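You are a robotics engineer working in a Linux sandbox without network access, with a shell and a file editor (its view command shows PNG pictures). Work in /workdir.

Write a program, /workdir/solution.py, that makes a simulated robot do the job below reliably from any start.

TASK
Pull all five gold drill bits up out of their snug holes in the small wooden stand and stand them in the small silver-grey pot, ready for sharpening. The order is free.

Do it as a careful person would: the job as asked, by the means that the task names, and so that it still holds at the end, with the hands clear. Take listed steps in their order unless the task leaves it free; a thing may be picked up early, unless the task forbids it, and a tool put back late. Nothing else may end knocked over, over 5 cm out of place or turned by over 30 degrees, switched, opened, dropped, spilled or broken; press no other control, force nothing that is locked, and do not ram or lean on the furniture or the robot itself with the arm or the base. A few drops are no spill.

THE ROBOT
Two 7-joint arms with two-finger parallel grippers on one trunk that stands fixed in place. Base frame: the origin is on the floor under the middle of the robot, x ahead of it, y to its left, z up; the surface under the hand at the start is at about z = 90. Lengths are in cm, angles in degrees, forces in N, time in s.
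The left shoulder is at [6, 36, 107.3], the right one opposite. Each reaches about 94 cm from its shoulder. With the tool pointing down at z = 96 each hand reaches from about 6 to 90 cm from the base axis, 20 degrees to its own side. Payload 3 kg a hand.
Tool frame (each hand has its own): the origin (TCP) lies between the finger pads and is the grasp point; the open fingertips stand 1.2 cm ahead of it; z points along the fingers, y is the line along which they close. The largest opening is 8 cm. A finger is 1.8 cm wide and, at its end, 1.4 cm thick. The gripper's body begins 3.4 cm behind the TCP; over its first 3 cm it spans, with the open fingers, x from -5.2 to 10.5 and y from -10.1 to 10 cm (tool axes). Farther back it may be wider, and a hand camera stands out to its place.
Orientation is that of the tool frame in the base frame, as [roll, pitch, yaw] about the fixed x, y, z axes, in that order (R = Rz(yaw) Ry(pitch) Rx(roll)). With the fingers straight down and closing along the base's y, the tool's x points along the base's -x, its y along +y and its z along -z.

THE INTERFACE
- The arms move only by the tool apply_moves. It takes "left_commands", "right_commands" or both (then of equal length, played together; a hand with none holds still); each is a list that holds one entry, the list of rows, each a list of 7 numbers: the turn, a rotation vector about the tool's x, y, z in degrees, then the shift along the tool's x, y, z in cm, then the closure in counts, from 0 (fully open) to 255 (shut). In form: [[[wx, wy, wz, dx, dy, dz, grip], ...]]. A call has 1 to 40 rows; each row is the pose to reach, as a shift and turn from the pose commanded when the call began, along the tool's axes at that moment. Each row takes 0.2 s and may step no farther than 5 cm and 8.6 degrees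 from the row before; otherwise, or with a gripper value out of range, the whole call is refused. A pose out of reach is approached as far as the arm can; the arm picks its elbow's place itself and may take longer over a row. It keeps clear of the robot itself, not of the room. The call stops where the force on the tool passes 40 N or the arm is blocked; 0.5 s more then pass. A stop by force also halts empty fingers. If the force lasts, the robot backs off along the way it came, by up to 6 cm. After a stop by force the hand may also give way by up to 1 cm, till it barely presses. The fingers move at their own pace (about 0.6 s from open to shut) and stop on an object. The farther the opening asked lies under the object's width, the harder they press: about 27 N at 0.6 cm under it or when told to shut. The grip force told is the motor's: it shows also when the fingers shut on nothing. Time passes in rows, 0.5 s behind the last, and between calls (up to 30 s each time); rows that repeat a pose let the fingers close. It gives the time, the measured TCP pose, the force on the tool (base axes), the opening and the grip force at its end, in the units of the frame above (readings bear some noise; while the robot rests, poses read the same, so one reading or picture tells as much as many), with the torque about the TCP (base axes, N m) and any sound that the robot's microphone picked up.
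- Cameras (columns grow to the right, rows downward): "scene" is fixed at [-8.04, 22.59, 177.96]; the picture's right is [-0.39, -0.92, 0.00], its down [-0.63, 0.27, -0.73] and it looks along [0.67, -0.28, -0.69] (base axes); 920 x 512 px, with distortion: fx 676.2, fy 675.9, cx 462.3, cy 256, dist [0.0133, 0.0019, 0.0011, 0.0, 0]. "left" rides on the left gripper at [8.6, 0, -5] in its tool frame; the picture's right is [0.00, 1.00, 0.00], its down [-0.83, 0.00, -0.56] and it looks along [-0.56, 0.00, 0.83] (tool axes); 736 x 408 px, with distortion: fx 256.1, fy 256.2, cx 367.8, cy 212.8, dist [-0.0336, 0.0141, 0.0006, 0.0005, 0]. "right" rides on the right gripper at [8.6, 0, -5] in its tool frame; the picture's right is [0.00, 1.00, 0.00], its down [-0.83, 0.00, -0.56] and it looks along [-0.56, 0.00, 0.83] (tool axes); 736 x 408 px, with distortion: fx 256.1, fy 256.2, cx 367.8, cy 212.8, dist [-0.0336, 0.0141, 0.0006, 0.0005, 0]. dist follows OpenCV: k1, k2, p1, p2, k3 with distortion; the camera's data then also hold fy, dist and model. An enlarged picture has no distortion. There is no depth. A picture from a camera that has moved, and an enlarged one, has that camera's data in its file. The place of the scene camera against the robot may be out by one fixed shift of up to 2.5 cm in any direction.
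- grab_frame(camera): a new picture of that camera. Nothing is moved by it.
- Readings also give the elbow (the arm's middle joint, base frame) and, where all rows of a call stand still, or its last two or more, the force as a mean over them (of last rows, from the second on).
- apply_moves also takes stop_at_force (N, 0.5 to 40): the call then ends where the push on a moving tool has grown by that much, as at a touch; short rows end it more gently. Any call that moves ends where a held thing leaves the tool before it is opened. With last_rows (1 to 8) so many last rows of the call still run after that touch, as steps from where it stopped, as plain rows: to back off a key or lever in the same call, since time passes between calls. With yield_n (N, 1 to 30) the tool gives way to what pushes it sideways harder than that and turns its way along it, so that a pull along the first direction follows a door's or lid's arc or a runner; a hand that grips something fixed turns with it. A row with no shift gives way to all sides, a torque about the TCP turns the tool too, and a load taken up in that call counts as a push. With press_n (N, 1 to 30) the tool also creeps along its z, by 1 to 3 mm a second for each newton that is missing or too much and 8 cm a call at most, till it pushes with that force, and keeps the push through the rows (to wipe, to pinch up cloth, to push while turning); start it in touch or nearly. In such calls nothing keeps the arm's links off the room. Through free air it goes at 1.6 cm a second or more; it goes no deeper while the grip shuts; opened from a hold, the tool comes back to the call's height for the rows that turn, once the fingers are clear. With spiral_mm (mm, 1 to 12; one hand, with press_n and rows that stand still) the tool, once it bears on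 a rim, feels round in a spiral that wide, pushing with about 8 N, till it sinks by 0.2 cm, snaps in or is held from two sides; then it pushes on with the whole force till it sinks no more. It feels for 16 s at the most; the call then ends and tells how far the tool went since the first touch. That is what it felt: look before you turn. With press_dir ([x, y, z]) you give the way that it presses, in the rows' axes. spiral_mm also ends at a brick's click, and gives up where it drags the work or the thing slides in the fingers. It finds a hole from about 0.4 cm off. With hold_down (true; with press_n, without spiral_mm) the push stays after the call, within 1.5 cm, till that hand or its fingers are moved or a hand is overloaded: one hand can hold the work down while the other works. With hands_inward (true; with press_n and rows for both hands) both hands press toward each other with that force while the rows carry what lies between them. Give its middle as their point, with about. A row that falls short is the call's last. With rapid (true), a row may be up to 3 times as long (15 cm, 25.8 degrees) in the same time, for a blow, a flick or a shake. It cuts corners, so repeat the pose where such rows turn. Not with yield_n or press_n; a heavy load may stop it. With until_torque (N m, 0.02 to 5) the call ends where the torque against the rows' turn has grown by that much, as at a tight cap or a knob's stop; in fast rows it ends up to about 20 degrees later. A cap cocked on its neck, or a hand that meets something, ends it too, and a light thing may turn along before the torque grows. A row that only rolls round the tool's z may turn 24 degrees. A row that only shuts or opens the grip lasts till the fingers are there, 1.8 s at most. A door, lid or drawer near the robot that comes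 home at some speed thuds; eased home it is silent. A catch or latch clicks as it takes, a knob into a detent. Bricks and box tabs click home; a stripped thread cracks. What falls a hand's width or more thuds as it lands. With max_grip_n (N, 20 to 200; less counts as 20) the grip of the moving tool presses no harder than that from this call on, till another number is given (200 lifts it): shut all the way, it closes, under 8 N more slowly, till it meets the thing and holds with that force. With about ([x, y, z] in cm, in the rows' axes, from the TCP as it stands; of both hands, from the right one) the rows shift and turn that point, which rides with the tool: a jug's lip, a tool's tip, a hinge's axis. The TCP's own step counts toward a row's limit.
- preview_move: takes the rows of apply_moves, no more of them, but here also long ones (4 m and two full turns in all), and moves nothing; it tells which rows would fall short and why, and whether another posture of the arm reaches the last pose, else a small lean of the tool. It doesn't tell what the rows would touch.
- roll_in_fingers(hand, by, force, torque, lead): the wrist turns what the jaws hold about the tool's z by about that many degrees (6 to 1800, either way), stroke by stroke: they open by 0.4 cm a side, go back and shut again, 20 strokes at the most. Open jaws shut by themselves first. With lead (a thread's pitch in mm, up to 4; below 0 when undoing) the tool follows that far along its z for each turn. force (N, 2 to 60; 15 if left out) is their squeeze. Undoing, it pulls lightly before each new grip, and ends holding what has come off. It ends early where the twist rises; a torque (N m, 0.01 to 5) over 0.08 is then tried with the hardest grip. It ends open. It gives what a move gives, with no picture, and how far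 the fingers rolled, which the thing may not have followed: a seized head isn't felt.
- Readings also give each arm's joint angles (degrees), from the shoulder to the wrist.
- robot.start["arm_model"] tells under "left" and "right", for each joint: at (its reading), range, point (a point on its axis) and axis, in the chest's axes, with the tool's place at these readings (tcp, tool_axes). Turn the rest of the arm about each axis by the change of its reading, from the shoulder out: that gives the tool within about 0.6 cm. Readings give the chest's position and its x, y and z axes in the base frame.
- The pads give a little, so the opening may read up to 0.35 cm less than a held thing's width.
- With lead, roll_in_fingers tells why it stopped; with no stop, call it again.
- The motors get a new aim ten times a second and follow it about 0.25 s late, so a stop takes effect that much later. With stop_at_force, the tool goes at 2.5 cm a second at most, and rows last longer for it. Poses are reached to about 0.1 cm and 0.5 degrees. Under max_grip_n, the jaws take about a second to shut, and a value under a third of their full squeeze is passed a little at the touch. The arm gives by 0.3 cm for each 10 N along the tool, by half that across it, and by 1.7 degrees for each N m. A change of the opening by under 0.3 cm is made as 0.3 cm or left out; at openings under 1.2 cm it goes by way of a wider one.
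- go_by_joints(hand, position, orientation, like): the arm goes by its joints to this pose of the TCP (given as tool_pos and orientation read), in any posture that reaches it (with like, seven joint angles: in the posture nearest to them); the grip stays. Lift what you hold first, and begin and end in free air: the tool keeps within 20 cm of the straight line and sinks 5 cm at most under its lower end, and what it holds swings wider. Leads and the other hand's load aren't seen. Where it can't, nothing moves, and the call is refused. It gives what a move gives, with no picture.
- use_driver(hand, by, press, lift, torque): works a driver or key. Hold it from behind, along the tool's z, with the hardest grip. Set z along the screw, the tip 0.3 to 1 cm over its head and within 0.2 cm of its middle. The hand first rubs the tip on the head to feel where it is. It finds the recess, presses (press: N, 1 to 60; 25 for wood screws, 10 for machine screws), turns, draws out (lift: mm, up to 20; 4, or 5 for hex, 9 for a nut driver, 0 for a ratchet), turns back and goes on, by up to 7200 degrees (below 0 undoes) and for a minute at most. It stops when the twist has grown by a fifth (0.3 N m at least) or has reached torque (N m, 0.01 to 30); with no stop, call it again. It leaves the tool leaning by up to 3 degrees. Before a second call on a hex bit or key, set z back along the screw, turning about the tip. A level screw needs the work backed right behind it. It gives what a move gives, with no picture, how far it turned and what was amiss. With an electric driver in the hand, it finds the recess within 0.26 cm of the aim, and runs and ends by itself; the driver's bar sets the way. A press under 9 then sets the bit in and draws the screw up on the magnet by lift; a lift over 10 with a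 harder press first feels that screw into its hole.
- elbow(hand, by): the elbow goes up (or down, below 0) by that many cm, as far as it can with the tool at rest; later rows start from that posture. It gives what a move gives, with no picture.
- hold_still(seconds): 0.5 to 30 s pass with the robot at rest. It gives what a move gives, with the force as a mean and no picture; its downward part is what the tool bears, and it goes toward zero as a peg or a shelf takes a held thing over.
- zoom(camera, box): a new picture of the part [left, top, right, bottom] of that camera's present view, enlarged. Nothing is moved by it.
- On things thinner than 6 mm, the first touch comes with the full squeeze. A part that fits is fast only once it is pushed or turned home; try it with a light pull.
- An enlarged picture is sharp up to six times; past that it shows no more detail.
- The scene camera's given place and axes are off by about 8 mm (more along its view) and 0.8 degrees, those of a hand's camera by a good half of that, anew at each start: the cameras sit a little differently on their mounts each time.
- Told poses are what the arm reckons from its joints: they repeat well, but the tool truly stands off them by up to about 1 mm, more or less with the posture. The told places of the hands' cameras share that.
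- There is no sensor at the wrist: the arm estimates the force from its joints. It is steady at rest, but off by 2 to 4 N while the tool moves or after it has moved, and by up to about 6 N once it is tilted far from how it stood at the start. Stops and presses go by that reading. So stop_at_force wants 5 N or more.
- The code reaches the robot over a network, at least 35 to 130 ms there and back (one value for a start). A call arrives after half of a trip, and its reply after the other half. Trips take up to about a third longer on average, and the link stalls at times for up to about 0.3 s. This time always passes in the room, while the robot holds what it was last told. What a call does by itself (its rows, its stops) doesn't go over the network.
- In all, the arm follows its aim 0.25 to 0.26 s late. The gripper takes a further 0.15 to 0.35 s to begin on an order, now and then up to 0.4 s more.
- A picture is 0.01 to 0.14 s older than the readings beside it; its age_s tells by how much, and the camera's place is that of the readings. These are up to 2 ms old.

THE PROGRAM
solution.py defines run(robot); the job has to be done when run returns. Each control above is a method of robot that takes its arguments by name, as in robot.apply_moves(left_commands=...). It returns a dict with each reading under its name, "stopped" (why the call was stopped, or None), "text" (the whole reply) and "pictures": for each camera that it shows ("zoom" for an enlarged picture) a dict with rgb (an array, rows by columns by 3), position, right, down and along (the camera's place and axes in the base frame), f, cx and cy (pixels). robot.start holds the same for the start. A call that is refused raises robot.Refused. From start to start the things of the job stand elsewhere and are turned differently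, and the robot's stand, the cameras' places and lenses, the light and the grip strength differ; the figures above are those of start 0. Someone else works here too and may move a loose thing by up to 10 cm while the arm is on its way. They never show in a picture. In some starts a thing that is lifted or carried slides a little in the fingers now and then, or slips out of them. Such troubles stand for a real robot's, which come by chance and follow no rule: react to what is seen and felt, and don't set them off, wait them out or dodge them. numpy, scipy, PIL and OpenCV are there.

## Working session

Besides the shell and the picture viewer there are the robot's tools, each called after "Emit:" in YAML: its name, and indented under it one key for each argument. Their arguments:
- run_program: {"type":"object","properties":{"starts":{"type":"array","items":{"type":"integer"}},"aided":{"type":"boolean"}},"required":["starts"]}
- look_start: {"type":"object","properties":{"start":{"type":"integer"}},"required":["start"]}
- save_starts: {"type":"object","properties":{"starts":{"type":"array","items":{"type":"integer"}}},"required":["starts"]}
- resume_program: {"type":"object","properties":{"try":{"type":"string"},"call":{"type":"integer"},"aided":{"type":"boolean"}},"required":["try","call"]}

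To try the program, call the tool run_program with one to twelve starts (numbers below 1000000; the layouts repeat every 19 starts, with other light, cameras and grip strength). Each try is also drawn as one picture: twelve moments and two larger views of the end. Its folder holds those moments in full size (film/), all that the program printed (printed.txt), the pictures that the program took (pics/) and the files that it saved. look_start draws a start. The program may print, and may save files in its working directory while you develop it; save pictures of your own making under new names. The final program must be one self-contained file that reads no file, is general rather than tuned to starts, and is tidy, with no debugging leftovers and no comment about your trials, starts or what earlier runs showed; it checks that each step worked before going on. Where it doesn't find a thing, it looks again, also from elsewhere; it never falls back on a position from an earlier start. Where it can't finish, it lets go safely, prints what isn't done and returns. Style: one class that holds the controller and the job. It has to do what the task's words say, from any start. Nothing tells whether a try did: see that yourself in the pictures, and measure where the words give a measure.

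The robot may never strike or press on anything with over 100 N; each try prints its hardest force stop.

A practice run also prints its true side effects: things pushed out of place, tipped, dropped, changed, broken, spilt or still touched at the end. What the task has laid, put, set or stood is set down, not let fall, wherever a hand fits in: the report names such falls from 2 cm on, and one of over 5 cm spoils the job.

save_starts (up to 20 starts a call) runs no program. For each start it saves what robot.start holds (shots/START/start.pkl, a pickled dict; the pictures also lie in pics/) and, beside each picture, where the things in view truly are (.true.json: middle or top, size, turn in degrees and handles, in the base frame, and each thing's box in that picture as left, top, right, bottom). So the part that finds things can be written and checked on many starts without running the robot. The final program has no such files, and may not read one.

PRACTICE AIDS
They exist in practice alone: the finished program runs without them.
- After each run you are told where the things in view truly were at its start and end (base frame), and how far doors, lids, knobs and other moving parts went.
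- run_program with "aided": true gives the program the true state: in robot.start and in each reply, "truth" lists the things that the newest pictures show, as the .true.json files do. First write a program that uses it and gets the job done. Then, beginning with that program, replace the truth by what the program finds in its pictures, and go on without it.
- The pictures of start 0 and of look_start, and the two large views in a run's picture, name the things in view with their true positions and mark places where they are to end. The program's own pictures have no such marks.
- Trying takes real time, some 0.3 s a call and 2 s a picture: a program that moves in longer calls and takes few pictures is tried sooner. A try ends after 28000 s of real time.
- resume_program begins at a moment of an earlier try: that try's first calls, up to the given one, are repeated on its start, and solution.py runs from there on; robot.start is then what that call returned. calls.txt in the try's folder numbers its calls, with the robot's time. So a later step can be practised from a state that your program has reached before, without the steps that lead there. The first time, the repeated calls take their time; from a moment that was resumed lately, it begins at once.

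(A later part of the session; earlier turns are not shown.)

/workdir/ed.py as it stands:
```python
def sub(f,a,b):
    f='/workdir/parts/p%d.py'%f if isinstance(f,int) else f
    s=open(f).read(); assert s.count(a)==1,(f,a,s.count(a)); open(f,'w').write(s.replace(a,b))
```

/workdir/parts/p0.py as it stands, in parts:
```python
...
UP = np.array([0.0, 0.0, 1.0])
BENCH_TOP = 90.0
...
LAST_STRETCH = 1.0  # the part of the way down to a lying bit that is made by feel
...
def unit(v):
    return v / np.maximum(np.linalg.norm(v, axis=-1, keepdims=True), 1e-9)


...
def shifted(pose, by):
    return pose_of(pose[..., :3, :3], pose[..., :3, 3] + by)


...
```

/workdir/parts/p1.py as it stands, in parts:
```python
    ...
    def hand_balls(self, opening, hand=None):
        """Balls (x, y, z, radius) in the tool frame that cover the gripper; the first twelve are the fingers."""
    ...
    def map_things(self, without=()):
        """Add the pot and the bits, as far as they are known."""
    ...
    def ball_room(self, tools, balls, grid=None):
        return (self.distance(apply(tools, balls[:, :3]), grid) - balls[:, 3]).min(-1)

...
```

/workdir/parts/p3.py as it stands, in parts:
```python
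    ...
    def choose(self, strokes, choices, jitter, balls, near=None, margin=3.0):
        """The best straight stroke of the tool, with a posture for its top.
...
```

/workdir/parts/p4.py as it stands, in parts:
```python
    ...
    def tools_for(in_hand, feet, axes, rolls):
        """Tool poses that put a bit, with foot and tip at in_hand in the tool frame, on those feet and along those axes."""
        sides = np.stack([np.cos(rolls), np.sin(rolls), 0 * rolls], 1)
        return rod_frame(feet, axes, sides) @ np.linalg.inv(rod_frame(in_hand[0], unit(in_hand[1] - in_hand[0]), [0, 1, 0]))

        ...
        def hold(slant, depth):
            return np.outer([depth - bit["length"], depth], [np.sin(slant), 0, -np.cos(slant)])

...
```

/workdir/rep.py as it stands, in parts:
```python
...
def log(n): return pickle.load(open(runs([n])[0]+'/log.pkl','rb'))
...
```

```bash
cd /workdir; cat parts/p2.py
```

```text
    # ---------------------------------------------------------------- pictures

    @staticmethod
    def make_view(camera, picture):
        rgb = cv2.GaussianBlur(np.asarray(picture["rgb"], np.float32)[..., :3], (0, 0), 0.8)
        red, green, blue = np.moveaxis(rgb, -1, 0)
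        warmth = np.minimum((red - blue) / (red + blue + 12), 1.8 * (green - blue) / (green + blue + 12))
        axes = np.transpose([picture["right"], picture["down"], picture["along"]])
        lens = picture.get("dist")
        return dict(camera=camera, pose=pose_of(Rotation.from_matrix(axes).as_matrix(), picture["position"]),
                    focus=np.array([picture["f"], picture.get("fy", picture["f"])]),
                    centre=np.array([picture["cx"], picture["cy"]]), lens=np.zeros(5) if lens is None else lens,
                    size=np.array(red.shape[::-1]), warmth=warmth, wood=(red - 0.7 * blue) / 400,
                    light=np.log(rgb.mean(-1) + 10))

    def snap(self, camera=None):
        camera = camera or self.hand
        view = self.make_view(camera, self.robot.grab_frame(camera=camera)["pictures"][camera])
        balls = self.tool_balls()
        view["own"] = np.c_[apply(self.tool(), balls[:, :3]), balls[:, 3]][balls[:, 2] > -3]
        view["sees"] = lambda points, tool=self.tool(): self.in_sight(tool[None], points, balls)[0]
        return view

    def camera_pose(self, view):
        mount = self.mounts[view["camera"]]
        return self.to_bench @ view["pose"] @ pose_of(turn(mount[3:]), mount[:3])

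    def project(self, view, points, pose=None):
        """Pixels of points; those behind the camera land far outside the picture."""
        pose = self.camera_pose(view) if pose is None else pose
        local = (points - pose[..., None, :3, 3]) @ pose[..., :3, :3]
        x, y = np.moveaxis(np.clip(local[..., :2] / np.maximum(local[..., 2:], 1e-3), -3, 3), -1, 0)
        k1, k2, p1, p2, k3 = view["lens"]
        r2 = np.minimum(x * x + y * y, 3.5)
        gain = 1 + r2 * (k1 + r2 * (k2 + r2 * k3))
        bent = np.stack([x * gain + 2 * p1 * x * y + p2 * (r2 + 2 * x * x),
                         y * gain + 2 * p2 * x * y + p1 * (r2 + 2 * y * y)], -1)
        return view["centre"] + view["focus"] * bent

    def plan_view(self, view, layer, xs, ys, height, outside):
        """A layer of the picture as seen from above on a level plane, indexed [x, y]."""
        points = np.stack(np.meshgrid(xs, ys, [height], indexing="ij"), -1)[:, :, 0]
        return sample(layer, self.project(view, points), outside)

    # ---------------------------------------------------------------- finding the stand

    @staticmethod
    def stand_edges(eye):
        """Points on the stand's edges as seen from an eye, and the edges' directions."""
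        ring = circle(24)
        points, directions = [], []
        for y in POSTS:
            points.append([0, y, POST_TOP] + POST_RADIUS * ring)
            directions.append(np.cross(UP, ring))
            bearing = np.arctan2(eye[1] - y, eye[0])
            spread = np.arccos(min(1, POST_RADIUS / np.hypot(eye[1] - y, eye[0])))
            for angle in (bearing - spread, bearing + spread):
                foot = np.array([POST_RADIUS * np.cos(angle), y + POST_RADIUS * np.sin(angle), 0])
                points.append(foot + np.linspace(PLANK[5] + 0.6, POST_TOP - 0.4, 6)[:, None] * UP)
                directions.append([UP] * 6)
        corners = PLANK[[[0, 2], [1, 2], [1, 3], [0, 3]]]
        for side, count in enumerate((10, 30, 10, 30)):
            for z in PLANK[4:]:
                start, end = np.r_[corners[side - 4], z], np.r_[corners[side - 3], z]
                points.append(start + (end - start) * np.linspace(0.08, 0.92, count)[:, None])
                directions.append([unit(end - start)] * count)
        return np.vstack(points), np.vstack(directions)

    def outline(self, view, solids, scale=1):
        """A mask of convex solids, each given by its corners."""
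        mask = np.zeros(view["size"][::-1] * scale, np.uint8)
        for solid in solids:
            pixels = np.round((self.project(view, solid) + 0.5) * scale - 0.5).astype(np.int32)
            cv2.fillConvexPoly(mask, cv2.convexHull(pixels), 1)
        return mask

    @staticmethod
    def drum(middle, radius, heights):
        return np.vstack([np.r_[middle, z] + radius * circle(24) for z in heights])

    def find_stand_edges(self, view, reach):
        """Where the stand's outline really runs, searched across the expected outline."""
        points, directions = self.stand_edges(self.camera_pose(view)[:3, 3])
        pixels = self.project(view, points)
        normals = unit(self.project(view, points + 0.01 * directions) - pixels)[:, ::-1] * [1, -1]
        cuts = np.linspace(PLANK[2], PLANK[3], 7)
        solids = [self.drum((0, y), POST_RADIUS, (PLANK[5], POST_TOP)) for y in POSTS]
        solids += [np.array([[x, y, z] for x in PLANK[:2] for y in pair for z in PLANK[4:]]) for pair in zip(cuts, cuts[1:])]
        body = self.outline(view, solids, 3)
        bits = self.outline(view, [self.drum((0, y), 0.8, (POST_TOP, 104.5)) for y in POSTS[:BIT_COUNT]])

        def inside(offset):
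            return sample(body, (pixels + offset * normals + 0.5) * 3 - 0.5) > 0
        normals[inside(1.2) & ~inside(-1.2)] *= -1
        usable = inside(-0.8) & inside(-3) & ~inside(0.8) & ~inside(4) & (sample(bits, pixels + 2 * normals) == 0)
        usable &= ((pixels > reach + 3) & (pixels < view["size"] - reach - 4)).all(1)
        offsets = np.arange(-reach, reach + 0.01, 0.25)
        across = pixels[:, None] + offsets[:, None] * normals[:, None]
        drop = sample(view["wood"], across - normals[:, None]) - sample(view["wood"], across + normals[:, None])
        best = drop.argmax(1)
        usable &= (drop.max(1) > 0.012) & (best > 0) & (best < len(offsets) - 1)
        return points[usable], (pixels + (offsets[best, None] - 0.35) * normals)[usable], normals[usable]

    def set_bench(self, place):
        self.bench_place = np.array(place, float)
        self.to_bench = np.linalg.inv(pose_of(turn(place[3] * UP), place[:3]))

    def fit_stand(self, views, reaches, with_mounts=True):
        """Fit the bench frame, and how the cameras sit on their mounts, to the stand's outline.

        Returns how many edge points agree in each view.
        """
        cameras = sorted({view["camera"] for view in views}) if with_mounts else []
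        slack = np.ravel([[2.0] * 3 + [0.015] * 3 if name == "scene" else [0.5] * 3 + [0.01] * 3 for name in cameras])

        def misses(values):
            self.set_bench(values[:4])
            self.mounts.update(zip(cameras, values[4:].reshape(-1, 6)))
            return [((self.project(view, points) - pixels) * normals).sum(1)
                    for view, (points, pixels, normals) in zip(views, edges)]

        values = np.concatenate([self.bench_place] + [self.mounts[name] for name in cameras])
        for reach in reaches:
            edges = [self.find_stand_edges(view, reach) for view in views]
            values = least_squares(lambda v: np.concatenate(misses(v) + [v[4:] / slack, v[2:3] / 0.005]), values,
                                   loss="soft_l1", f_scale=0.5, x_scale="jac", max_nfev=15).x
            agreeing = [int((abs(miss) < 0.7).sum()) for miss in misses(values)]
        return agreeing

    def stand_guesses(self, view):
        """Places (x, y, 0, heading) in the base frame where a short strip of wood lies on a dull ground."""
        self.set_bench(np.zeros(4))
        xs, ys = np.arange(0, 130, 0.5), np.arange(-120, 120, 0.5)
        wood = self.plan_view(view, np.clip((view["warmth"] - 0.2) / 0.15, 0, 1), xs, ys, 92.8, 0.3)
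        x, y = np.mgrid[-17:17.1:0.5, -17:17.1:0.5]
        headings = np.radians(np.arange(0, 180, 5))
        scores = []
        for heading in headings:
            across, along = abs(x * np.cos(heading) + y * np.sin(heading)), abs(y * np.cos(heading) - x * np.sin(heading))
            core = (across < 1.8) & (along < 10.5)
            ground = (across < 7) & (along < 16) & ((across > 4.5) | (along > 13))
            ends = (across < 2) & (along > 12.5) & (along < 16)
            kernel = core / core.sum() - 0.6 * ground / ground.sum() - 0.4 * ends / ends.sum()
            scores.append(cv2.filter2D(wood, -1, kernel.astype(np.float32)))
        score, turned = np.max(scores, 0), np.argmax(scores, 0)
        guesses = []
        for i, j in peaks(score, 17, 4):
            middle, heading = np.array([xs[i], ys[j], 0]), headings[turned[i, j]]
            heading += np.pi * (middle @ turn(heading * UP)[:, 0] < 0)
            if score[i, j] > 0.4:
                guesses.append(np.r_[middle - POSTS.mean() * turn(heading * UP)[:, 1], heading])
        return guesses

    def contrast_along(self, view, layer, starts, ends, diameter):
        """By how much a rod along each line stands out from its left and its right in a layer of the picture."""
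        points = np.linspace(starts, ends, 16, axis=-2)
        aside = unit(np.cross(points - self.camera_pose(view)[:3, 3], (ends - starts)[..., None, :]))
        within, beside = (np.array([sample(view[layer], self.project(view, points + k * aside)) for k in (-offset, offset)])
                          for offset in (0.2 * diameter, diameter / 2 + 0.45))
        return within.mean(0) - beside

    def post_scores(self, view):
        """How plainly gold shows over each post, from 0 to 1."""
        feet = np.outer(POSTS, [0, 1, 0]) + PLANK[5] * UP
        contrast = self.contrast_along(view, "warmth", feet + 6.5 * UP, feet + np.outer(bit_length(BORES) - 0.3, UP), 0.7)
        return np.clip(contrast.mean(0) / 0.2, 0, 1).mean(-1)

    def stand_contrast(self, view):
        """Near 1 where the whole stand shows as wood and the bench round it does not."""
        posts = np.outer(POSTS, [0, 1, 0])
        body = self.outline(view, [self.drum(post[:2], POST_RADIUS, (BENCH_TOP, POST_TOP)) for post in posts])
        near, far = (self.outline(view, [np.vstack([self.drum(post[:2], r, (BENCH_TOP, POST_TOP)) for post in posts])])
                     for r in (3.0, 5.5))
        wood = view["warmth"] > 0.25
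        shown = (sample(wood, self.project(view, posts + 93.5 * UP)) > 0).mean()
        return shown * max(0, wood[body > 0].sum() / (body.sum() + 1) - 2 * wood[far > near].sum() / ((far > near).sum() + 1))

    def spot_stand(self, views):
        """Set the bench frame from the one view that shows the stand best. Returns whether any does."""
        best, place, found = 15, self.bench_place, False
        for view in views:
            for guess in self.stand_guesses(view):
                self.set_bench(guess)
                agreeing = self.fit_stand([view], (10, 6, 4, 3), with_mounts=False)[0]
                gold = np.sort(self.post_scores(view))[-BIT_COUNT:].mean()
                wooden = self.stand_contrast(view)
                quality = agreeing * wooden * (0.3 + gold)
                if quality > best:
                    best, place, found = quality, self.bench_place, True
        self.trace("spot", best)
        self.set_bench(place)
        return found

    # ---------------------------------------------------------------- finding the pot

    @staticmethod
    def rim(middle, count=12):
        return np.r_[middle, RIM_HEIGHT + 0.1] + RIM_RADIUS * circle(count)

    @staticmethod
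    def rim_score(inner, rim, outer):
        """Near 1 for a rim that is brighter than the pot's inside, and either brighter than the bench or seen against glare."""
        plain = 0.6 * np.clip((rim - inner) / 0.25, -1, 1) + 0.4 * np.clip((rim - outer) / 0.15, -0.5, 1)
        return np.maximum(plain, np.clip((np.minimum(rim - inner, outer - rim) - 0.05) / 0.2, -1, 0.8))

    def pot_guesses(self, view, low=(-56, -36), high=(19, 44)):
        """Places, with scores, where a bright grey ring of the rim's size shows at the rim's height."""
        cell, pad = 0.16, 24
        xs, ys = (np.arange(a - pad * cell, b + pad * cell, cell) for a, b in zip(low, high))
        light = self.plan_view(view, view["light"], xs, ys, RIM_HEIGHT, np.nan)
        grey = np.nan_to_num(self.plan_view(view, view["warmth"], xs, ys, RIM_HEIGHT, np.nan), nan=1) < 0.22

        def at(plan, offset):
            i, j = pad + np.round(offset[:2] / cell).astype(int)
            return plan[i:i + len(xs) - 2 * pad, j:j + len(ys) - 2 * pad]
        score = 0
        for way in circle(28):
            ring = (at(light, way * (RIM_RADIUS + k)) for k in (-0.5, 0, 0.5))
            score = score + np.nan_to_num(self.rim_score(*ring)) * at(grey, way * RIM_RADIUS) / 28
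        return [(score[i, j], np.array([xs[i + pad], ys[j + pad]])) for i, j in peaks(score, 15, 3)]

    def fit_pot(self, views, guess):
        """The rim's middle fitted to the views, and the share of the rim that agrees with it."""
        ways = circle(60)
        for reach in (0.5, 0.3, 0.2):
            found = []
            for view in views:
                across = np.r_[guess, RIM_HEIGHT] + ways[:, None] * (RIM_RADIUS + np.linspace(-reach, reach, 31))[:, None]
                inner, rim, outer = (sample(view["light"], self.project(view, across + k * ways[:, None]), np.nan)
                                     for k in (-0.3, 0, 0.3))
                ridge = np.nan_to_num(np.maximum(2 * (rim - np.maximum(inner, outer)), 0.2 * (outer - inner)))
                points = across[np.arange(len(ways)), ridge.argmax(1)]
                found.append(points[(ridge.max(1) > 0.12) & (sample(view["warmth"], self.project(view, points)) < 0.22), :2])
            found = np.vstack(found)
            if len(found) < 8:
                return guess, 0
            fit = least_squares(lambda m: np.linalg.norm(found - m, axis=1) - RIM_RADIUS, guess, loss="cauchy", f_scale=0.06)
            guess = fit.x
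        return guess, (abs(fit.fun) < 0.11).sum() / len(ways) / len(views)

    def shows_rim(self, view, middle):
        """Whether a rim at that place would be seen from above and mostly unhidden."""
        rim = self.rim(middle, 36)
        return unit(self.camera_pose(view)[:3, 3] - rim.mean(0))[2] > 0.5 and view["sees"](rim).mean() > 0.5

    def rim_match(self, view, guess):
        """The rim's middle fitted near a guess, and how well the part that is in sight looks like the rim."""
        middle, share = self.fit_pot([view], guess)
        seen = view["sees"](self.rim(middle, 36))
        if seen.mean() < 0.35:
            return middle, 0
        inner, rim, outer = (self.project(view, np.r_[middle, RIM_HEIGHT] + circle(36)[seen] * (RIM_RADIUS + k))
                             for k in (-0.45, 0, 0.45))
        score = self.rim_score(*(sample(view["light"], pixels) for pixels in (inner, rim, outer)))
        grey = np.maximum(sample(view["warmth"], inner), sample(view["warmth"], rim)) < 0.22
        uncovered = max(grey.mean(), 0.6)
        return middle, (score * grey).mean() / uncovered + 0.5 * min(1, share / seen.mean() / uncovered)

    def pot_in(self, view, near):
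        """The pot's place, if this view of the working hand shows its rim near the given place."""
        fits = [self.rim_match(view, guess) for guess in (near, self.pot_guesses(view, near - 5, near + 5)[0][1])]
        self.trace("pot_in", near, *fits[0], *fits[1])
        fits = [(middle, match) for middle, match in fits if match > (0.52 if np.linalg.norm(middle - near) < 0.8 else 0.85)]
        return max(fits, key=lambda fit: fit[1])[0] if fits else None

    # ---------------------------------------------------------------- finding bits

    def streak_guesses(self, view, bit):
        """Scores and ends of gold streaks, as long as the bit's fluted part, that seem to lie on the bench."""
        cell, half = 0.25, (1 - SHANK) * bit["length"] / 2
        xs, ys = np.arange(-55, 21, cell), np.arange(-38, 55, cell)
        solids = [self.drum((0, y), POST_RADIUS + 0.3, (BENCH_TOP, POST_TOP + 0.2)) for y in POSTS]
        solids += [np.array([[x, y + k, z] for x in (-2.8, 2.8) for k in (-2.3, 2.3) for z in (BENCH_TOP, 91)]) for y in POSTS]
        known = (self.outline(view, solids) > 0) | self.discs(view, view["own"])
        for other in self.bits:
            if other["where"] in ("stand", "pot"):
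                known |= self.discs(view, np.c_[np.linspace(*other["ends"], 20), np.ones(20)])
        warmth = self.plan_view(view, np.where(known, np.nan, view["warmth"].clip(0, 0.6)), xs, ys, BENCH_TOP + 0.4, np.nan)
        valid = np.isfinite(warmth).astype(np.float32)
        x, y = np.mgrid[-5:5.01:cell, -5:5.01:cell]
        ways = circle(36)[:18]
        scores = []
        for way in ways:
            along, across = x * way[0] + y * way[1], y * way[0] - x * way[1]
            bands = [np.float32((abs(along) < half) & (abs(across - k) < 0.25)) for k in (0, -1.1, 1.1)]
            sums = [[cv2.filter2D(layer, -1, band / band.sum()) for layer in (np.nan_to_num(warmth), valid)] for band in bands]
            middle, left, right = (total / np.maximum(share, 0.05) for total, share in sums)
            scores.append((middle - np.maximum(left, right)) * sums[0][1] * np.clip(sums[1][1] + sums[2][1] - 0.2, 0, 1))
        score, turned = np.max(scores, 0), np.argmax(scores, 0)
        return [(score[i, j], [xs[i], ys[j], BENCH_TOP + 0.4] + np.outer([-half, half], ways[turned[i, j]]))
                for i, j in peaks(score, 21, 3) if score[i, j] > 0.1]

    def fit_loose(self, views, bit, streak):
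        """Foot and tip of a loose bit that the first view shows as that streak, and how much of its gold shows."""
        length, diameter = bit["length"], bit["diameter"]

        def ends_of(flutes):
            axes = unit(flutes[:, 1] - flutes[:, 0])
            return flutes.mean(1)[:, None] + np.array([[-1 - SHANK], [1 - SHANK]]) / 2 * length * axes[:, None]

        def shown(view, layer, ends, first, last, scale):
            starts, stops = (ends[:, 0] + share * (ends[:, 1] - ends[:, 0]) for share in (first, last))
            return np.tanh(self.contrast_along(view, layer, starts, stops, diameter) / scale).min(0).clip(-0.2, 1).mean(-1)

        def worth(ends):
            total = sum(shown(view, "warmth", ends, SHANK, 1, 0.35) + 0.4 * shown(view, "light", ends, 0, SHANK, -0.5)
                        - 0.1 * shown(view, "warmth", ends, 1, 1.1, 0.35)
                        - 0.1 * shown(view, "warmth", ends, SHANK - 0.1, SHANK, 0.35) for view in views)
            floating = self.distance(ends, self.room_map) - diameter / 2
            return total / len(views) - 0.1 * abs(floating).min(1) - 0.3 * np.maximum(-floating - 0.2, 0).sum(1)

        rays = self.camera_pose(views[0])[:3, 3] - streak
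        heights = np.mgrid[0:11:0.4, 0:11:0.4].reshape(2, -1, 1).swapaxes(0, 1)
        flutes = streak + heights * rays / rays[:, 2:]
        flutes = np.vstack([flutes, flutes[:, ::-1]])
        for spread in np.geomspace(0.7, 0.05, 10):
            best = np.repeat(flutes[np.argsort(-worth(ends_of(flutes)))[:40]], 20, 0)
            noise = 0.6 * self.random.normal(size=best.shape)
            noise += 2 * self.random.normal(size=(len(best), 1, 1)) * unit(best[:, 1:] - best[:, :1])
            flutes = best + spread * noise * (np.arange(len(best)) % 20 > 0)[:, None, None]
            flutes[1::20] = flutes[1::20, ::-1].copy()
        ends = ends_of(flutes)[[worth(ends_of(flutes)).argmax()]]
        gold = np.sort([shown(view, "warmth", ends, SHANK, 1, 0.2)[0] for view in views])
        self.trace("loose", ends.ravel(), gold, [shown(view, "light", ends, 0, SHANK, -0.5)[0] for view in views], worth(ends))
        return ends[0], gold[-2]

    def discs(self, view, balls):
        """A mask of balls (x, y, z, radius)."""
        pose = self.camera_pose(view)
        depth = (balls[:, :3] - pose[:3, 3]) @ pose[:3, 2]
        balls, depth = balls[depth > 2], depth[depth > 2]
        mask = np.zeros(view["size"][::-1], np.uint8)
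        for (x, y), size in zip(self.project(view, balls[:, :3]), 1.1 * view["focus"][0] * balls[:, 3] / depth):
            cv2.circle(mask, (int(x), int(y)), int(size) + 1, 1, -1)
        return mask > 0

    def gold_evidence(self, view):
        """Above zero where gold shows that nothing known accounts for, below zero where there is none."""
        evidence = np.clip((view["warmth"] - 0.15) / 0.2, 0, 1) - 0.45
        skin = np.argwhere(abs(self.fixed_map[45:127, 60:170, 21:46] + 0.3) < 0.55) + MAP_ORIGIN + [45, 60, 21]
        known = [skin] + [np.linspace(*bit["ends"], 20) for bit in self.bits if bit["where"] == "stand"]
        known = np.vstack(known + [[[x, y, 90.4] for x in np.arange(-2, 2.1) for y in np.arange(-7.5, 14)]])
        evidence[self.discs(view, np.c_[known, np.full(len(known), 0.85)]) & (evidence > 0)] = 0
        evidence[self.discs(view, view["own"])] = 0
        return cv2.GaussianBlur(evidence, (0, 0), 1.8)

    def flute_samples(self, view, bit, feet, axes):
        """Pixels along the gold part of a bit that stands in the pot in each given way, and the area each stands for."""
        points = feet[:, None] + axes[:, None] * bit["length"] * np.linspace(0.45, 0.97, 10)[:, None]
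        pixels = self.project(view, points)
        sight = self.camera_pose(view)[:3, 3] - points
        mouth = points + sight * (RIM_HEIGHT - points[..., 2:]) / sight[..., 2:]
        shown = (points[..., 2] > RIM_HEIGHT) | (np.linalg.norm(mouth[..., :2] - self.pot, axis=-1) < MOUTH_RADIUS - 0.1)
        shown &= ((pixels > 0) & (pixels < view["size"] - 1)).all(-1)
        spacing = np.linalg.norm(np.gradient(pixels, axis=1), axis=-1) * np.linalg.norm(sight, axis=-1) / view["focus"][0]
        column, row = np.moveaxis(np.round(pixels * shown[..., None]).astype(int), -1, 0)
        return row, column, shown * (spacing + 0.08) * bit["diameter"]

    def fit_potted(self, views):
        """Work out how the bits stand in the pot. Returns those that do not show there."""
        bits = sorted(self.bits_in("pot"), key=lambda bit: -bit["length"])
        layers = [self.gold_evidence(view) for view in views]
        grid = np.mgrid[-2.4:2.5:0.3, -2.4:2.5:0.3].reshape(2, -1).T
        options = []
        for bit in bits:
            low, high = (grid[np.linalg.norm(grid, axis=1) < r - bit["diameter"] / 2 + 0.15] for r in (FLOOR_RADIUS, MOUTH_RADIUS))
            low, high = np.repeat(low, len(high), 0), np.tile(high, (len(low), 1))
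            feet = np.vstack([bit["ends"][0], np.c_[self.pot + low, np.full(len(low), POT_FLOOR)]])
            axes = unit(np.vstack([bit["ends"][1] - bit["ends"][0], np.c_[high - low, np.full(len(low), RIM_HEIGHT - POT_FLOOR)]]))
            slack = (FLOOR_RADIUS + MOUTH_RADIUS - bit["diameter"]) - np.linalg.norm(low, axis=1) - np.linalg.norm(high, axis=1)
            lean = np.linalg.norm(high - low, axis=1)
            likely = np.r_[0.3, -0.12 * np.minimum(np.maximum(slack, 0), lean)]
            options.append((feet, axes, likely, [self.flute_samples(view, bit, feet, axes) for view in views]))

        def ends_of(k, choice):
            return options[k][0][choice] + np.outer([0, bits[k]["length"]], options[k][1][choice])

        def scores(k, chosen):
            feet, axes, total, samples = options[k]
            others = [(ends_of(j, choice), bits[j]["diameter"] / 2) for j, choice in chosen.items() if j != k]
            taken = [np.c_[np.linspace(0.6 * ends[0] + 0.4 * ends[1], ends[1], 24), np.full(24, r)] for ends, r in others]
            for view, layer, (row, column, area) in zip(views, layers, samples):
                if taken:
                    layer = np.where(self.discs(view, np.vstack(taken)), np.minimum(layer, 0.05), layer)
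                total = total + (layer[row, column] * area).sum(1) / len(views)
            for ends, r in others:
                normal = unit(np.cross(axes, ends[1] - ends[0]) + 1e-6)
                close = np.linalg.norm(feet - ends[0], axis=1) + np.linalg.norm(axes - unit(ends[1] - ends[0]), axis=1) * 4
                apart = np.maximum(abs(((feet - ends[0]) * normal).sum(1)), np.minimum(close, 1) * (close > 0))
                total = total - 0.8 * np.maximum(r + bits[k]["diameter"] / 2 - 0.2 - apart, 0)
            return total

        best = None
        for trial in range(4):
            chosen = {k: 0 for k in range(len(bits))} if trial == 0 else {}
            order = self.random.permutation(len(bits)) if trial > 1 else range(len(bits))
            for k in [*order] * 3:
                chosen[k] = scores(k, chosen).argmax()
            worth = sum(scores(k, {j: chosen[j] for j in range(k)})[chosen[k]] for k in chosen)
            if not best or worth > best[0]:
                best = worth, chosen
        support = []
        for k, choice in sorted(best[1].items()):
            bits[k]["ends"] = ends_of(k, choice)
            shown = [(layer[row[choice], column[choice]], area[choice]) for layer, (row, column, area) in zip(layers, options[k][3])]
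            support.append(0.45 + sum(value @ area for value, area in shown) / (sum(area.sum() for _, area in shown) + 0.1))
        self.trace("potted", np.array(support), np.array([bit["ends"].mean(0)[:2] for bit in bits]).ravel())
        return [bit for bit, share in zip(bits, support) if share < 0.55]

    def trace(self, *a):
        if getattr(self, 'verbose', 0): print(*[np.round(x, 2) if not isinstance(x, str) else x for x in a])
```

```bash
cd /workdir; cat rep.py sm.py pv.py t_pick.py t_rod.py; ls runs | tail -30
```

```text
import sys,glob,pickle
from lib import *
def runs(a): return [d for x in a for d in sorted(glob.glob('/workdir/runs/%03d_start%s'%(int(str(x).split(':')[0]),(str(x)+':*').split(':')[1])))]
def log(n): return pickle.load(open(runs([n])[0]+'/log.pkl','rb'))
if __name__=='__main__':
    for d in runs(sys.argv[1:]): print(d); print(open(d+'/trace.txt').read())
import sys
from rep import *
def summ(d):
    D=pickle.load(open(d+'/log.pkl','rb')); L=D['log']; i=int(d.split('start')[1].split('_')[0]); T=bench(load(i%19)['truth']); Ti=np.linalg.inv(T); h=D['hand']
    out=[]; pot=None; cur=None; tilts={}; shut=False; last=None
    for k,(name,a,o) in enumerate(L):
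        if isinstance(o,str): out.append(f'{k}:REFUSED'); continue
        if h+'_tool_pos' in o: tool=np.array(o[h+'_tool_pos']); R=Ro.from_euler('xyz',o[h+'_orientation'],degrees=True).as_matrix(); w=o[h+'_width']
        if name=='apply_moves' and h+'_commands' in a:
            g=a[h+'_commands'][0][-1][6]
            if g==255 and not shut: out.append(f'\n  {k}:grip{w}'); last=None; cur=w
            if g<255 and shut: out.append(f'{k}:open'); rel=True
            shut=g==255
        st=o.get('stopped')
        if st: out.append(f"{k}:"+('SLIP@%.1f'%tool[2] if 'left the tool' in st else 'touch' if 'as much as' in st else 'STOP '+st[:70]))
        if not o.get('pictures'): continue
        tl=dict(tilts)
        for t in o.get('truth',[]):
            c=np.array(t['centre'])
            if t['name']=='brush pot':
                p=np.r_[tf(Ti,c)[:2],t['tilt']/5]
                if pot is None or abs(p-pot).max()>.35: out.append(f"{k}:POT{p[:2].round(1)}t{t['tilt']}"); pot=p
            if t['name']=='drill bit':
                dd=min(t['size']); loc=R.T@(c-tool)
                if shut and abs(dd-cur)<.05 and w>.3:
                    if last is None or abs(loc-last).max()>.25: out.append(f"{k}:hold{loc.round(1)}t{t['tilt']}")
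                    last=loc; foot=t['foot_top_z'][0]
                else: tl[dd]=t['tilt'] if t['foot_top_z'][0]<91.2 else 1000+t['tilt']
        ch={a:b for a,b in tl.items() if abs(b-tilts.get(a,0))>4}
        if ch: out.append(f'{k}:tilt{ch}')
        tilts=tl
    E=Ti@np.linalg.inv(D['to_bench']); print(d.split('/')[-1],'err',E[:3,3],'%.2f'%np.degrees(E[1,0]),' '.join(out))
if __name__=='__main__':
    for d in runs(sys.argv[1:]): summ(d)
# python pv.py N:start:k ...  -> sheet of the pictures
import sys
from rep import *
from overlay import sheet
ims=[]; C={}
for a in sys.argv[1:]:
    n,s,k=a.split(':'); key=n+':'+s
    if key not in C: C[key]=log(key)['log']
    p=list(C[key][int(k)][2]['pictures'].values())[0]; im=cv2.resize(np.ascontiguousarray(p['rgb']),(644,357),interpolation=cv2.INTER_AREA)
    cv2.putText(im,a,(5,15),0,.5,(0,255,0)); ims.append(im)
sheet(ims,2)
from t_rod import *
from rep import runs
import re
for d in runs(sys.argv[1:]):
    m=re.search(r'(\d+)_start(\d+)',d); n=f'{int(m[1])}:{m[2]}'; b=replay(n); print(n)
    for line in open(d+'/trace.txt'):
        w=line.split()
        if len(w)>2 and w[2] in('loose','FORCED','grip','back','slid'):
            k=int(w[0]); print(' ',re.sub(' +',' ',line.strip())[:150])
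            if w[2]=='loose':
                for t in b.L[k][2]['truth']:
                    c=tf(b.to_bench,t['centre'])
                    if t['name']=='drill bit' and (c[2]<95 or (abs(c[0])>1 and c[0]>-9)): print('      true',c.round(1),t['tilt'],min(t['size']))
from t_stand import *
from rep import log
from overlay import sheet,cv2
def replay(n):
    D=log(n); r=R(); r.start=D['log'][0][2]; b=core.BitMover(r); core.BitMover.make_fixed_map=lambda self,m=b.fixed_map:m
    b.to_bench=D['to_bench']; b.mounts=D['mounts']; b.hand=D['hand']; b.L=D['log']; b.map_robot(); b.verbose=1; return b
def view(b,k):
    for n,a,o in b.L[:k]:
        if not isinstance(o,str) and 'left_width' in o: b.reading.update(o)
    b.robot.grab_frame=lambda camera:b.L[k][2]; v=b.snap(b.L[k][1]['camera']); v['rgb']=b.L[k][2]['pictures'][v['camera']]['rgb']; return v
def truth(b,k): return {(t['name'][0],min(t['size'])):(tf(b.to_bench,t['centre']),t['tilt']) for t in b.L[k][2]['truth'] if t['name'] in('drill bit','brush pot')}
def show(b,v,at,s=2,h=75):
    im=cv2.resize(v['rgb'],None,fx=s,fy=s,interpolation=cv2.INTER_CUBIC)
    for bit in b.bits:
        if bit['ends'] is not None and bit['where']!='stand': p=np.int32((b.project(v,bit['ends'])+.5)*s); cv2.line(im,tuple(p[0]),tuple(p[1]),(0,255,0),1)
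    c=np.int32(b.project(v,np.array([at]))[0]*s).clip(h*s,None); return im[c[1]-h*s:c[1]+h*s,c[0]-h*s:c[0]+h*s]
if __name__=='__main__':
    ims=[]
    for n,k1,k2,ds in(('9:7',76,85,(.6,.7,.8,.9)),('9:3',68,82,(.6,.7,.8)),('9:10',88,100,(.6,.7,.8,.9))):
        b=replay(n); T=truth(b,k1); b.pot=[p[:2] for k,(p,t) in T.items() if k[0]=='b'][0]
        b.bits=[dict(diameter=d,length=core.bit_length(d),where='pot',ends=np.array([np.r_[b.pot,90.4],np.r_[b.pot,100]])) for d in ds]
        v1=view(b,k1); k2=max(k for k in range(k2+1) if b.L[k][0]=='grab_frame'); b.held=dict(in_hand=np.array([[0,0,12.],[0,0,-1]])); v2=view(b,k2)
        b.pot,sh=b.fit_pot([v1,v2],b.pot); t=time.time(); b.fit_potted([v1,v2]); print(sh,[(T['d',d][0][:2].round(1).tolist(),T['d',d][1]) for d in ds[::-1]],time.time()-t)
        ims+=[show(b,v,np.r_[b.pot,98],h=55) for v in(v1,v2)]
    sheet(ims,6)
011_start11
012_start11
013_start12
013_start13
013_start14
013_start15
013_start16
013_start17
013_start18
013_start2
013_start8
014_start2
015_start13
016_start12
016_start14
016_start15
017_start13
017_start14
017_start15
017_start3
017_start8
018_start14
019_start14
019_start31
019_start33
019_start35
020_start19
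020_start23
020_start26
020_start28
```

```bash
cd /workdir; python t_pick.py 20 2>&1 | head -120
```

```text
20:19
  19 34 grip 1.0 0.52 [0.3 1.2 1.8] [ 0.02 6.05 100.56]
  37 68 grip 1.0 0.7 [0. 0.7 0.9] [ 0.04 3. 101.03]
  40 74 FORCED DROP at [ -6.57 1.74 116.64]
  68 111 loose [ -9.63 0.66 90.23 -20.16 -2.85 90.35] [0.71 0.84 0.86] [0.9 0.76 0.67] [0.93]
      true [-14.8  -1.1  90.3] 90 0.7
  74 137 grip 1.0 0.55 [-3.4 0.8 6.7] [-18.91 -2.44 91.2 ]
  93 173 grip 1.0 0.8 [-1.6 0. 3.2] [ 0.02 0.02 101.81]
  118 214 grip 1.0 0.89 [-0.8 0.8 2.7] [ 0.04 -2.98 102.57]
  120 218 FORCED DROP at [ -4.17 -2.71 112.11]
  131 234 loose [-3.88 -1.98 90.35 -5.3 10.64 90.45] [0.88 0.88 0.9 ] [0.56 0.19 0.84] [0.91]
      true [-4.7  4.3 90.4] 90 0.9
  137 263 grip 0.0 2.2 [-1.7 -0.1 1.7] [-5.35 9.36 96.62]
  148 278 loose [-4. -2.14 90.25 -5.21 10.5 90.45] [0.86 0.88 0.93] [0.23 0.12 0.53] [0.83]
      true [-4.7  4.3 90.4] 90 0.9
  152 305 grip 0.0 2.2 [-0.7 -0.9 0.9] [-5.26 9.23 96.84]
  163 323 loose [-3.89 -2.21 90.31 -5.24 10.42 90.46] [0.87 0.91 0.94] [0.27 0.41 0.89] [0.93]
      true [-4.7  4.3 90.4] 90 0.9
  168 343 grip 0.0 2.2 [-0.9 -0.4 1.3] [-5.28 9.14 96.73]
  179 356 loose [-4.04 -2.14 90.26 -5.24 10.51 90.46] [0.86 0.91 0.92] [0.87 0.29 0.03] [0.88]
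      true [-4.7  4.3 90.4] 90 0.9
  183 381 grip 0.0 2.2 [-0.7 -1.4 1.8] [-5.29 9.22 96.73]
  200 403 loose [-3.9 -1.82 90.7 -5.34 10.8 90.45] [0.84 0.9 0.9 ] [0.09 0.93 0.99] [0.97]
      true [-4.7  4.3 90.4] 90 0.9
  206 432 grip 0.0 2.2 [-1.1 -0.3 2.7] [-5.36 9.58 96.66]
  217 446 loose [-3.97 -2.08 90.25 -5.28 10.55 90.45] [0.84 0.87 0.92] [0.45 0.05 0.46] [0.84]
      true [-4.7  4.3 90.4] 90 0.9
  222 470 grip 0.0 2.2 [-2.2 0.4 2.1] [-5.29 9.24 96.67]
  235 487 loose [-3.78 -1.69 91.33 -5.38 10.88 90.45] [0.75 0.89 0.91] [0.3 0.74 0.97] [0.95]
      true [-4.7  4.3 90.4] 90 0.9
  242 519 grip 0.0 2.2 [-1.6 -1.9 2.2] [-5.37 9.55 96.7 ]
  255 534 loose [-4.1 -2.1 90.29 -5.26 10.55 90.45] [0.88 0.89 0.91] [0.91 0.18 0.25] [0.9]
      true [-4.7  4.3 90.4] 90 0.9
  260 563 grip 0.0 2.2 [-0.4 0.4 3.3] [-5.28 9.27 96.68]
  269 581 grip 1.0 1.0 [ 0.9 -0.5 1.2] [ 0.02 -6. 103.34]
20:23
  19 35 grip 1.0 0.6 [ 0.6 -0.8 -0.7] [ 0.03 5.96 100.47]
  39 70 grip 1.0 0.7 [-2.1 -0.2 0.9] [ 0.04 2.99 101.03]
  42 76 FORCED DROP at [-24.46 -0.3 114.47]
  54 93 loose [-23.15 -2.12 90.36 -17.09 -11.4 90.96] [0.82 0.87 0.91] [0.88 0.36 0.83] [0.97]
      true [-20.1  -6.8  90.3] 90 0.7
  60 114 grip 1.0 0.52 [-1.1 0.1 1.3] [-17.79 -10.32 91.53]
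  79 152 grip 1.0 0.81 [-0.2 -0.9 0.8] [ 0.01 -0.05 101.84]
  99 189 grip 1.0 0.91 [-1.8 -0.6 0. ] [ -0. -3.02 102.5 ]
  101 195 FORCED DROP at [-10.58 -3.95 113.31]
  112 213 loose [-9.96 -3.39 91. -3.1 7.3 90.82] [0.83 0.91 0.92] [0.91 0.95 0.19] [1.01]
      true [-6.4  2.1 90.4] 90 0.9
  120 243 grip 1.0 0.73 [-0.1 -0.5 -1.2] [-5.39 3.81 91.48]
  159 312 grip 1.0 0.99 [-1.4 1. -0.2] [ 0.05 -6.01 103.38]
20:26
  21 40 grip 1.0 0.59 [-1.3 -1.1 0.6] [ 0.02 6.02 100.47]
  41 74 grip 1.0 0.68 [-1.4 -1.8 -0.1] [ 0. 3. 101.01]
  43 79 FORCED DROP at [ -2.86 4.01 113.6 ]
  54 96 loose [-2.43 41.07 92.85 -1.35 30.12 94.34] [-0.03 0.51 0.77] [0.07 0.14 0.44] [0.35]
      true [-13.    6.7  90.3] 90 0.7
  62 108 loose [ -7.56 5.45 90.64 -18.37 7.93 90.35] [0.75 0.81 0.85] [0.9 0.68 0.7 ] [0.92]
      true [-13.    6.7  90.3] 90 0.7
  68 130 grip 0.0 1.99 [-1.1 -1.8 1.5] [-16.7 7.23 92.1 ]
  81 146 loose [ -7.47 5.42 90.18 -18.28 7.93 90.34] [0.8 0.88 0.89] [0.62 0.69 0.74] [0.94]
      true [-13.    6.7  90.3] 90 0.7
  86 168 grip 0.0 1.99 [-0.9 0.2 1.1] [-16.63 7.14 92.08]
  99 186 loose [ -7.58 5.36 90.34 -18.37 7.97 90.45] [0.81 0.84 0.88] [0.8 0.62 0.61] [0.93]
      true [-13.    6.7  90.3] 90 0.7
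  103 204 grip 0.0 1.99 [ 0.2 -0.8 2. ] [-16.65 7.23 92.11]
  116 220 loose [ -7.49 5.47 90.2 -18.31 7.98 90.35] [0.81 0.87 0.87] [0.71 0.63 0.84] [0.96]
      true [-13.    6.7  90.3] 90 0.7
  120 240 grip 0.0 1.99 [-0.3 -1. 2.7] [-16.61 7.18 92.11]
  133 256 loose [ -7.49 5.38 90.35 -18.29 7.92 90.49] [0.82 0.82 0.88] [0.8 0.62 0.7 ] [0.94]
      true [-13.    6.7  90.3] 90 0.7
  137 278 grip 0.0 1.99 [-1.9 -0.3 1.8] [-16.68 7.09 92.13]
  149 294 loose [ -7.63 5.31 90.35 -18.42 7.9 90.42] [0.79 0.85 0.86] [0.67 0.74 0.86] [0.95]
      true [-13.    6.7  90.3] 90 0.7
  154 316 grip 0.0 1.99 [-0.5 -0.3 1.5] [-16.84 7.13 92.12]
  167 333 loose [ -7.53 5.35 90.35 -18.34 7.89 90.45] [0.8 0.85 0.88] [0.62 0.79 0.83] [0.97]
      true [-13.    6.7  90.3] 90 0.7
  173 359 grip 0.0 1.99 [-2.7 -0.8 2.7] [-16.63 7.14 92.11]
  186 377 loose [ -7.53 5.38 90.34 -18.35 7.86 90.39] [0.76 0.83 0.86] [0.59 0.83 0.91] [0.94]
      true [-13.    6.7  90.3] 90 0.7
  192 406 grip 0.0 1.99 [-2.2 0.9 -0.7] [-16.66 7.13 92.1 ]
  200 421 grip 1.0 0.8 [-0.4 1.7 1.2] [ -0.02 -0.02 101.84]
  221 458 grip 1.0 0.87 [-1.5 1. -0.8] [ -0. -3.02 102.64]
  223 463 FORCED DROP at [ -3.42 -2.13 111.03]
  235 479 loose [ -7.15 5.2 90.45 -19.48 8.23 90.26] [0.63 0.66 0.7 ] [0.54 0.59 0.82] [0.75]
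      true [-3.7 -1.7 96.3] 0 0.9
      true [-13.    6.7  90.3] 90 0.7
  241 502 grip 0.0 2.2 [-3.6 -0.2 -0.5] [-17.81 7.47 92.18]
  253 519 loose [ -7.13 5.25 90.45 -19.45 8.33 90.62] [0.64 0.72 0.73] [0.62 0.56 0.79] [0.8]
      true [-3.7 -1.7 96.3] 0 0.9
      true [-13.    6.7  90.3] 90 0.7
  258 541 grip 0.0 2.19 [-0.6 0.4 -0.1] [-17.85 7.51 92.26]
  272 559 loose [ -7.12 5.32 90.45 -19.46 8.31 90.76] [0.64 0.72 0.73] [0.63 0.5 0.82] [0.79]
      true [-3.7 -1.7 96.3] 0 0.9
      true [-13.    6.7  90.3] 90 0.7
  277 583 grip 0.0 2.2 [-1.6 1.3 2. ] [-17.83 7.47 92.27]
  289 600 loose [ -7.09 5.17 90.42 -19.42 8.23 90.45] [0.63 0.69 0.74] [0.58 0.7 0.72] [0.78]
      true [-3.7 -1.7 96.3] 0 0.9
      true [-13.    6.7  90.3] 90 0.7
  296 624 grip 0.0 2.2 [-3.8 -0.7 0.9] [-17.79 7.45 92.22]
  309 642 loose [ -7.06 5.24 90.25 -19.37 8.34 90.45] [0.61 0.72 0.74] [0.61 0.81 0.68] [0.8]
      true [-3.7 -1.7 96.3] 0 0.9
      true [-13.    6.7  90.3] 90 0.7
  314 661 grip 0.0 2.19 [-1.4 1.6 2.8] [-17.8 7.53 92.24]
  326 677 loose [ -7.12 5.22 90.35 -19.45 8.25 90.45] [0.69 0.71 0.72] [0.55 0.71 0.67] [0.79]
      true [-3.7 -1.7 96.3] 0 0.9
      true [-13.    6.7  90.3] 90 0.7
  331 694 grip 0.0 2.19 [-1.6 -0.6 3.9] [-17.82 7.36 92.25]
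  343 710 loose [ -7.22 5.26 90.46 -19.53 8.39 90.45] [0.63 0.72 0.72] [0.55 0.83 0.68] [0.79]
      true [-3.7 -1.7 96.3] 0 0.9
      true [-13.    6.7  90.3] 90 0.7
  349 731 grip 1.0 0.0 [-1.8 -0.9 1.2] [-17.91 7.65 91.99]
  361 748 loose [-5.46 -9.92 90.45 -3.8 -1.26 99.59] [0.11 0.14 1. ] [ 0.53 -0.04 -0.03] [0.43]
      true [-3.7 -1.7 96.3] 0 0.9
      true [-13.    6.8  90.3] 90 0.7
  379 777 loose [ -4. -30.2 93.25 -3.57 -17.57 92.05] [-0.07 0.57 0.63] [0. 0.06 0.7 ] [0.34]
      true [-3.7 -1.7 96.3] 0 0.9
  388 792 loose [ 0.68 -24.87 101.79 -2.92 -33.68 93.38] [-0.03 0.1 0.71] [ 0.96 -0.03 0.36] [0.33]
  400 809 loose [ -7.13 5.25 90.43 -19.39 8.58 90.26] [0.67 0.68 0.74] [0.76 0.74 0.61] [0.8]
      true [-3.7 -1.7 96.3] 0 0.9
      true [-13.    6.8  90.3] 90 0.7
  405 831 grip 0.0 2.2 [-1.5 -0.6 1.9] [-17.78 7.76 92.27]
```

```bash
cd /workdir; cat > /tmp/x.py <<'E'
import sys; sys.path.insert(0,'/workdir')
from rep import *
for n,ks in (('20:26',range(65,71)),('20:19',range(70,76)),('20:19',range(134,139))):
    D=log(n); h=D['hand']
    for k in ks:
        nm,a,o=D['log'][k]
        print(n,k,nm,{x:y for x,y in a.items() if 'commands' not in x and nm=='apply_moves'}, len(a.get(h+'_commands',[[]])[0]), o.get(h+'_tool_pos'),o.get(h+'_orientation'),o.get(h+'_force'),o.get(h+'_width'),o.get('stopped'))
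E
python /tmp/x.py
```

```text
20:26 65 go_by_joints {} 0 [57.58, 18.65, 97.63] [156.6, -13.0, -170.0] [-2.2, 2.0, -1.4] 1.99 None
20:26 66 go_by_joints {} 0 [58.26, 21.08, 99.92] [161.6, -13.6, 172.5] [-2.0, -0.3, -0.3] 1.99 None
20:26 67 apply_moves {'stop_at_force': 10} 5 [58.31, 21.18, 92.43] [161.2, -13.7, 172.5] [-2.7, -1.2, 0.9] 1.99 None
20:26 68 apply_moves {'stop_at_force': 6} 7 [58.27, 21.12, 92.1] [161.2, -13.6, 172.5] [-1.1, -1.8, 1.5] 1.99 stopped in row 4 (left hand): the force on the tool changed by as much as was asked; the commanded pose now lies on the row's line, as far along as the tool got
20:26 69 apply_moves {} 3 [58.27, 21.12, 92.1] [161.2, -13.6, 172.5] [-1.3, -1.7, 1.5] 1.99 None
20:26 70 apply_moves {} 6 [58.19, 21.09, 99.9] [161.1, -13.2, 172.0] [-2.7, -1.0, 0.8] 1.99 None
20:19 70 go_by_joints {} 0 [60.03, 18.78, 100.03] [-175.5, 1.3, 108.3] [0.3, -0.4, 0.6] 2.0 None
20:19 71 go_by_joints {} 0 [56.03, 21.61, 99.65] [179.8, 0.0, 18.2] [0.2, -0.8, 0.7] 2.0 None
20:19 72 apply_moves {'stop_at_force': 10} 5 [56.01, 21.66, 92.13] [-179.7, -0.2, 18.3] [-0.7, -0.3, 1.2] 2.0 None
20:19 73 apply_moves {'stop_at_force': 6} 6 [56.1, 21.63, 91.2] [179.9, 0.0, 18.3] [-1.0, -0.8, 5.3] 2.0 None
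20:19 74 apply_moves {} 3 [56.08, 21.64, 91.2] [180.0, 0.0, 17.8] [-3.4, 0.8, 6.7] 0.55 None
20:19 75 apply_moves {} 11 [56.09, 21.62, 99.52] [179.9, 0.0, 18.3] [0.4, 0.7, -0.8] 0.55 None
20:19 134 go_by_joints {} 0 [70.08, 34.78, 101.95] [-173.3, -0.4, -112.5] [0.0, 0.8, 0.1] 2.2 None
20:19 135 go_by_joints {} 0 [69.75, 33.4, 99.7] [-169.8, 0.1, -83.7] [-0.9, 0.0, 0.8] 2.2 None
20:19 136 apply_moves {'stop_at_force': 10} 6 [69.76, 33.45, 96.68] [-170.0, 0.1, -83.9] [-1.1, 0.8, 1.4] 2.2 stopped in row 4 (left hand): the force on the tool changed by as much as was asked; the commanded pose now lies on the row's line, as far along as the tool got
20:19 137 apply_moves {'stop_at_force': 6} 29 [69.69, 33.38, 96.62] [-170.4, -0.2, -84.2] [-1.7, -0.1, 1.7] 2.2 stopped in row 3 (left hand): the force on the tool changed by as much as was asked; the commanded pose now lies on the row's line, as far along as the tool got
20:19 138 apply_moves {} 3 [69.72, 33.38, 96.69] [-169.9, 0.0, -84.2] [-2.1, -0.1, 3.8] 2.2 None
```

```bash
cd /workdir; cp -r parts parts_old2; cat > /tmp/e.py <<'E'
import sys; sys.path.insert(0,'/workdir')
from ed import sub
sub(4,'''        tilt = np.arccos(unit(bit["ends"][1] - bit["ends"][0])[2])
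        return [(cost, hold(sign * (tilt - less), depth) + [0, 0, (1.2 - bit["diameter"] / 2 - 1.1 * less) * np.sin(tilt)])
                for cost, less, depth in ((0, 0, 1.3), (1, 0, 2.6), (3, 0.25, 1.5), (3, -0.25, 1.5), (3, 0, 4.2)) for sign in (1, -1)]
''','''        tilt = np.arccos(unit(bit["ends"][1] - bit["ends"][0])[2])
        ways = [(0, 0, 1.3), (1, 0, 2.6), (3, 0.25, 1.5), (3, -0.25, 1.5), (3, 0, 4.2)]
        ways += [(4, 0, bit["length"] - k) for k in (5.0, 3.0, 1.2)]
        return [(cost, hold(sign * (tilt - less), depth) + [0, 0, (1.2 - bit["diameter"] / 2 + 0.9 * abs(less)) * np.sin(tilt)])
                for cost, less, depth in ways for sign in (1, -1)]
''')
sub(4,'''        """Ways to hold the bit near its tip, plainest first: (cost, foot and tip in the tool frame)."""''','''        """Ways to hold the bit, near its tip and plainest first: (cost, foot and tip in the tool frame)."""''')
sub(4,'''        foot, tip = bit["ends"] + LAST_STRETCH * UP * (bit["where"] == "bench")

        def strokes(choices):
            ends = self.tools_for(in_hand, foot, unit(tip - foot), choices[:, 0])
            return shifted(ends, 7.5 * UP), ends, 0.3 * abs(ends[:, 1, 1]) + 50 * (ends[:, 2, 2] > 0.1)

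        self.map_things(without=[bit])
        plan = self.choose(strokes, self.random.uniform(-np.pi, np.pi, (300, 1)), np.array([0.2]),
                           self.hand_balls(bit["diameter"] + 1.3), near)
        self.map_things()
''','''        loose, balls = bit["where"] == "bench", self.hand_balls(bit["diameter"] + 1.3)
        foot, tip = bit["ends"] + LAST_STRETCH * UP * loose

        def strokes(choices):
            ends = self.tools_for(in_hand, foot, unit(tip - foot), choices[:, 0])
            cost = 0.3 * abs(ends[:, 1, 1]) + 50 * (ends[:, 2, 2] > 0.1)
            if loose:
                cost += 40 * np.maximum(0.7 - self.ball_room(ends, balls), 0)
                cost += 200 * np.maximum(abs(ends[:, 2, 1]) - 0.04, 0) * (tip[2] < BENCH_TOP + 4)
            return shifted(ends, (7.5 + 6 * loose) * UP), ends, cost

        self.map_things(without=[bit])
        plan = self.choose(strokes, self.random.uniform(-np.pi, np.pi, (300, 1)), np.array([0.15]), balls, near)
        self.map_things()
''')
E
python /tmp/e.py; grep -n "rolls" parts/p4.py
```

```text
215:    def tools_for(in_hand, feet, axes, rolls):
217:        sides = np.stack([np.cos(rolls), np.sin(rolls), 0 * rolls], 1)
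```

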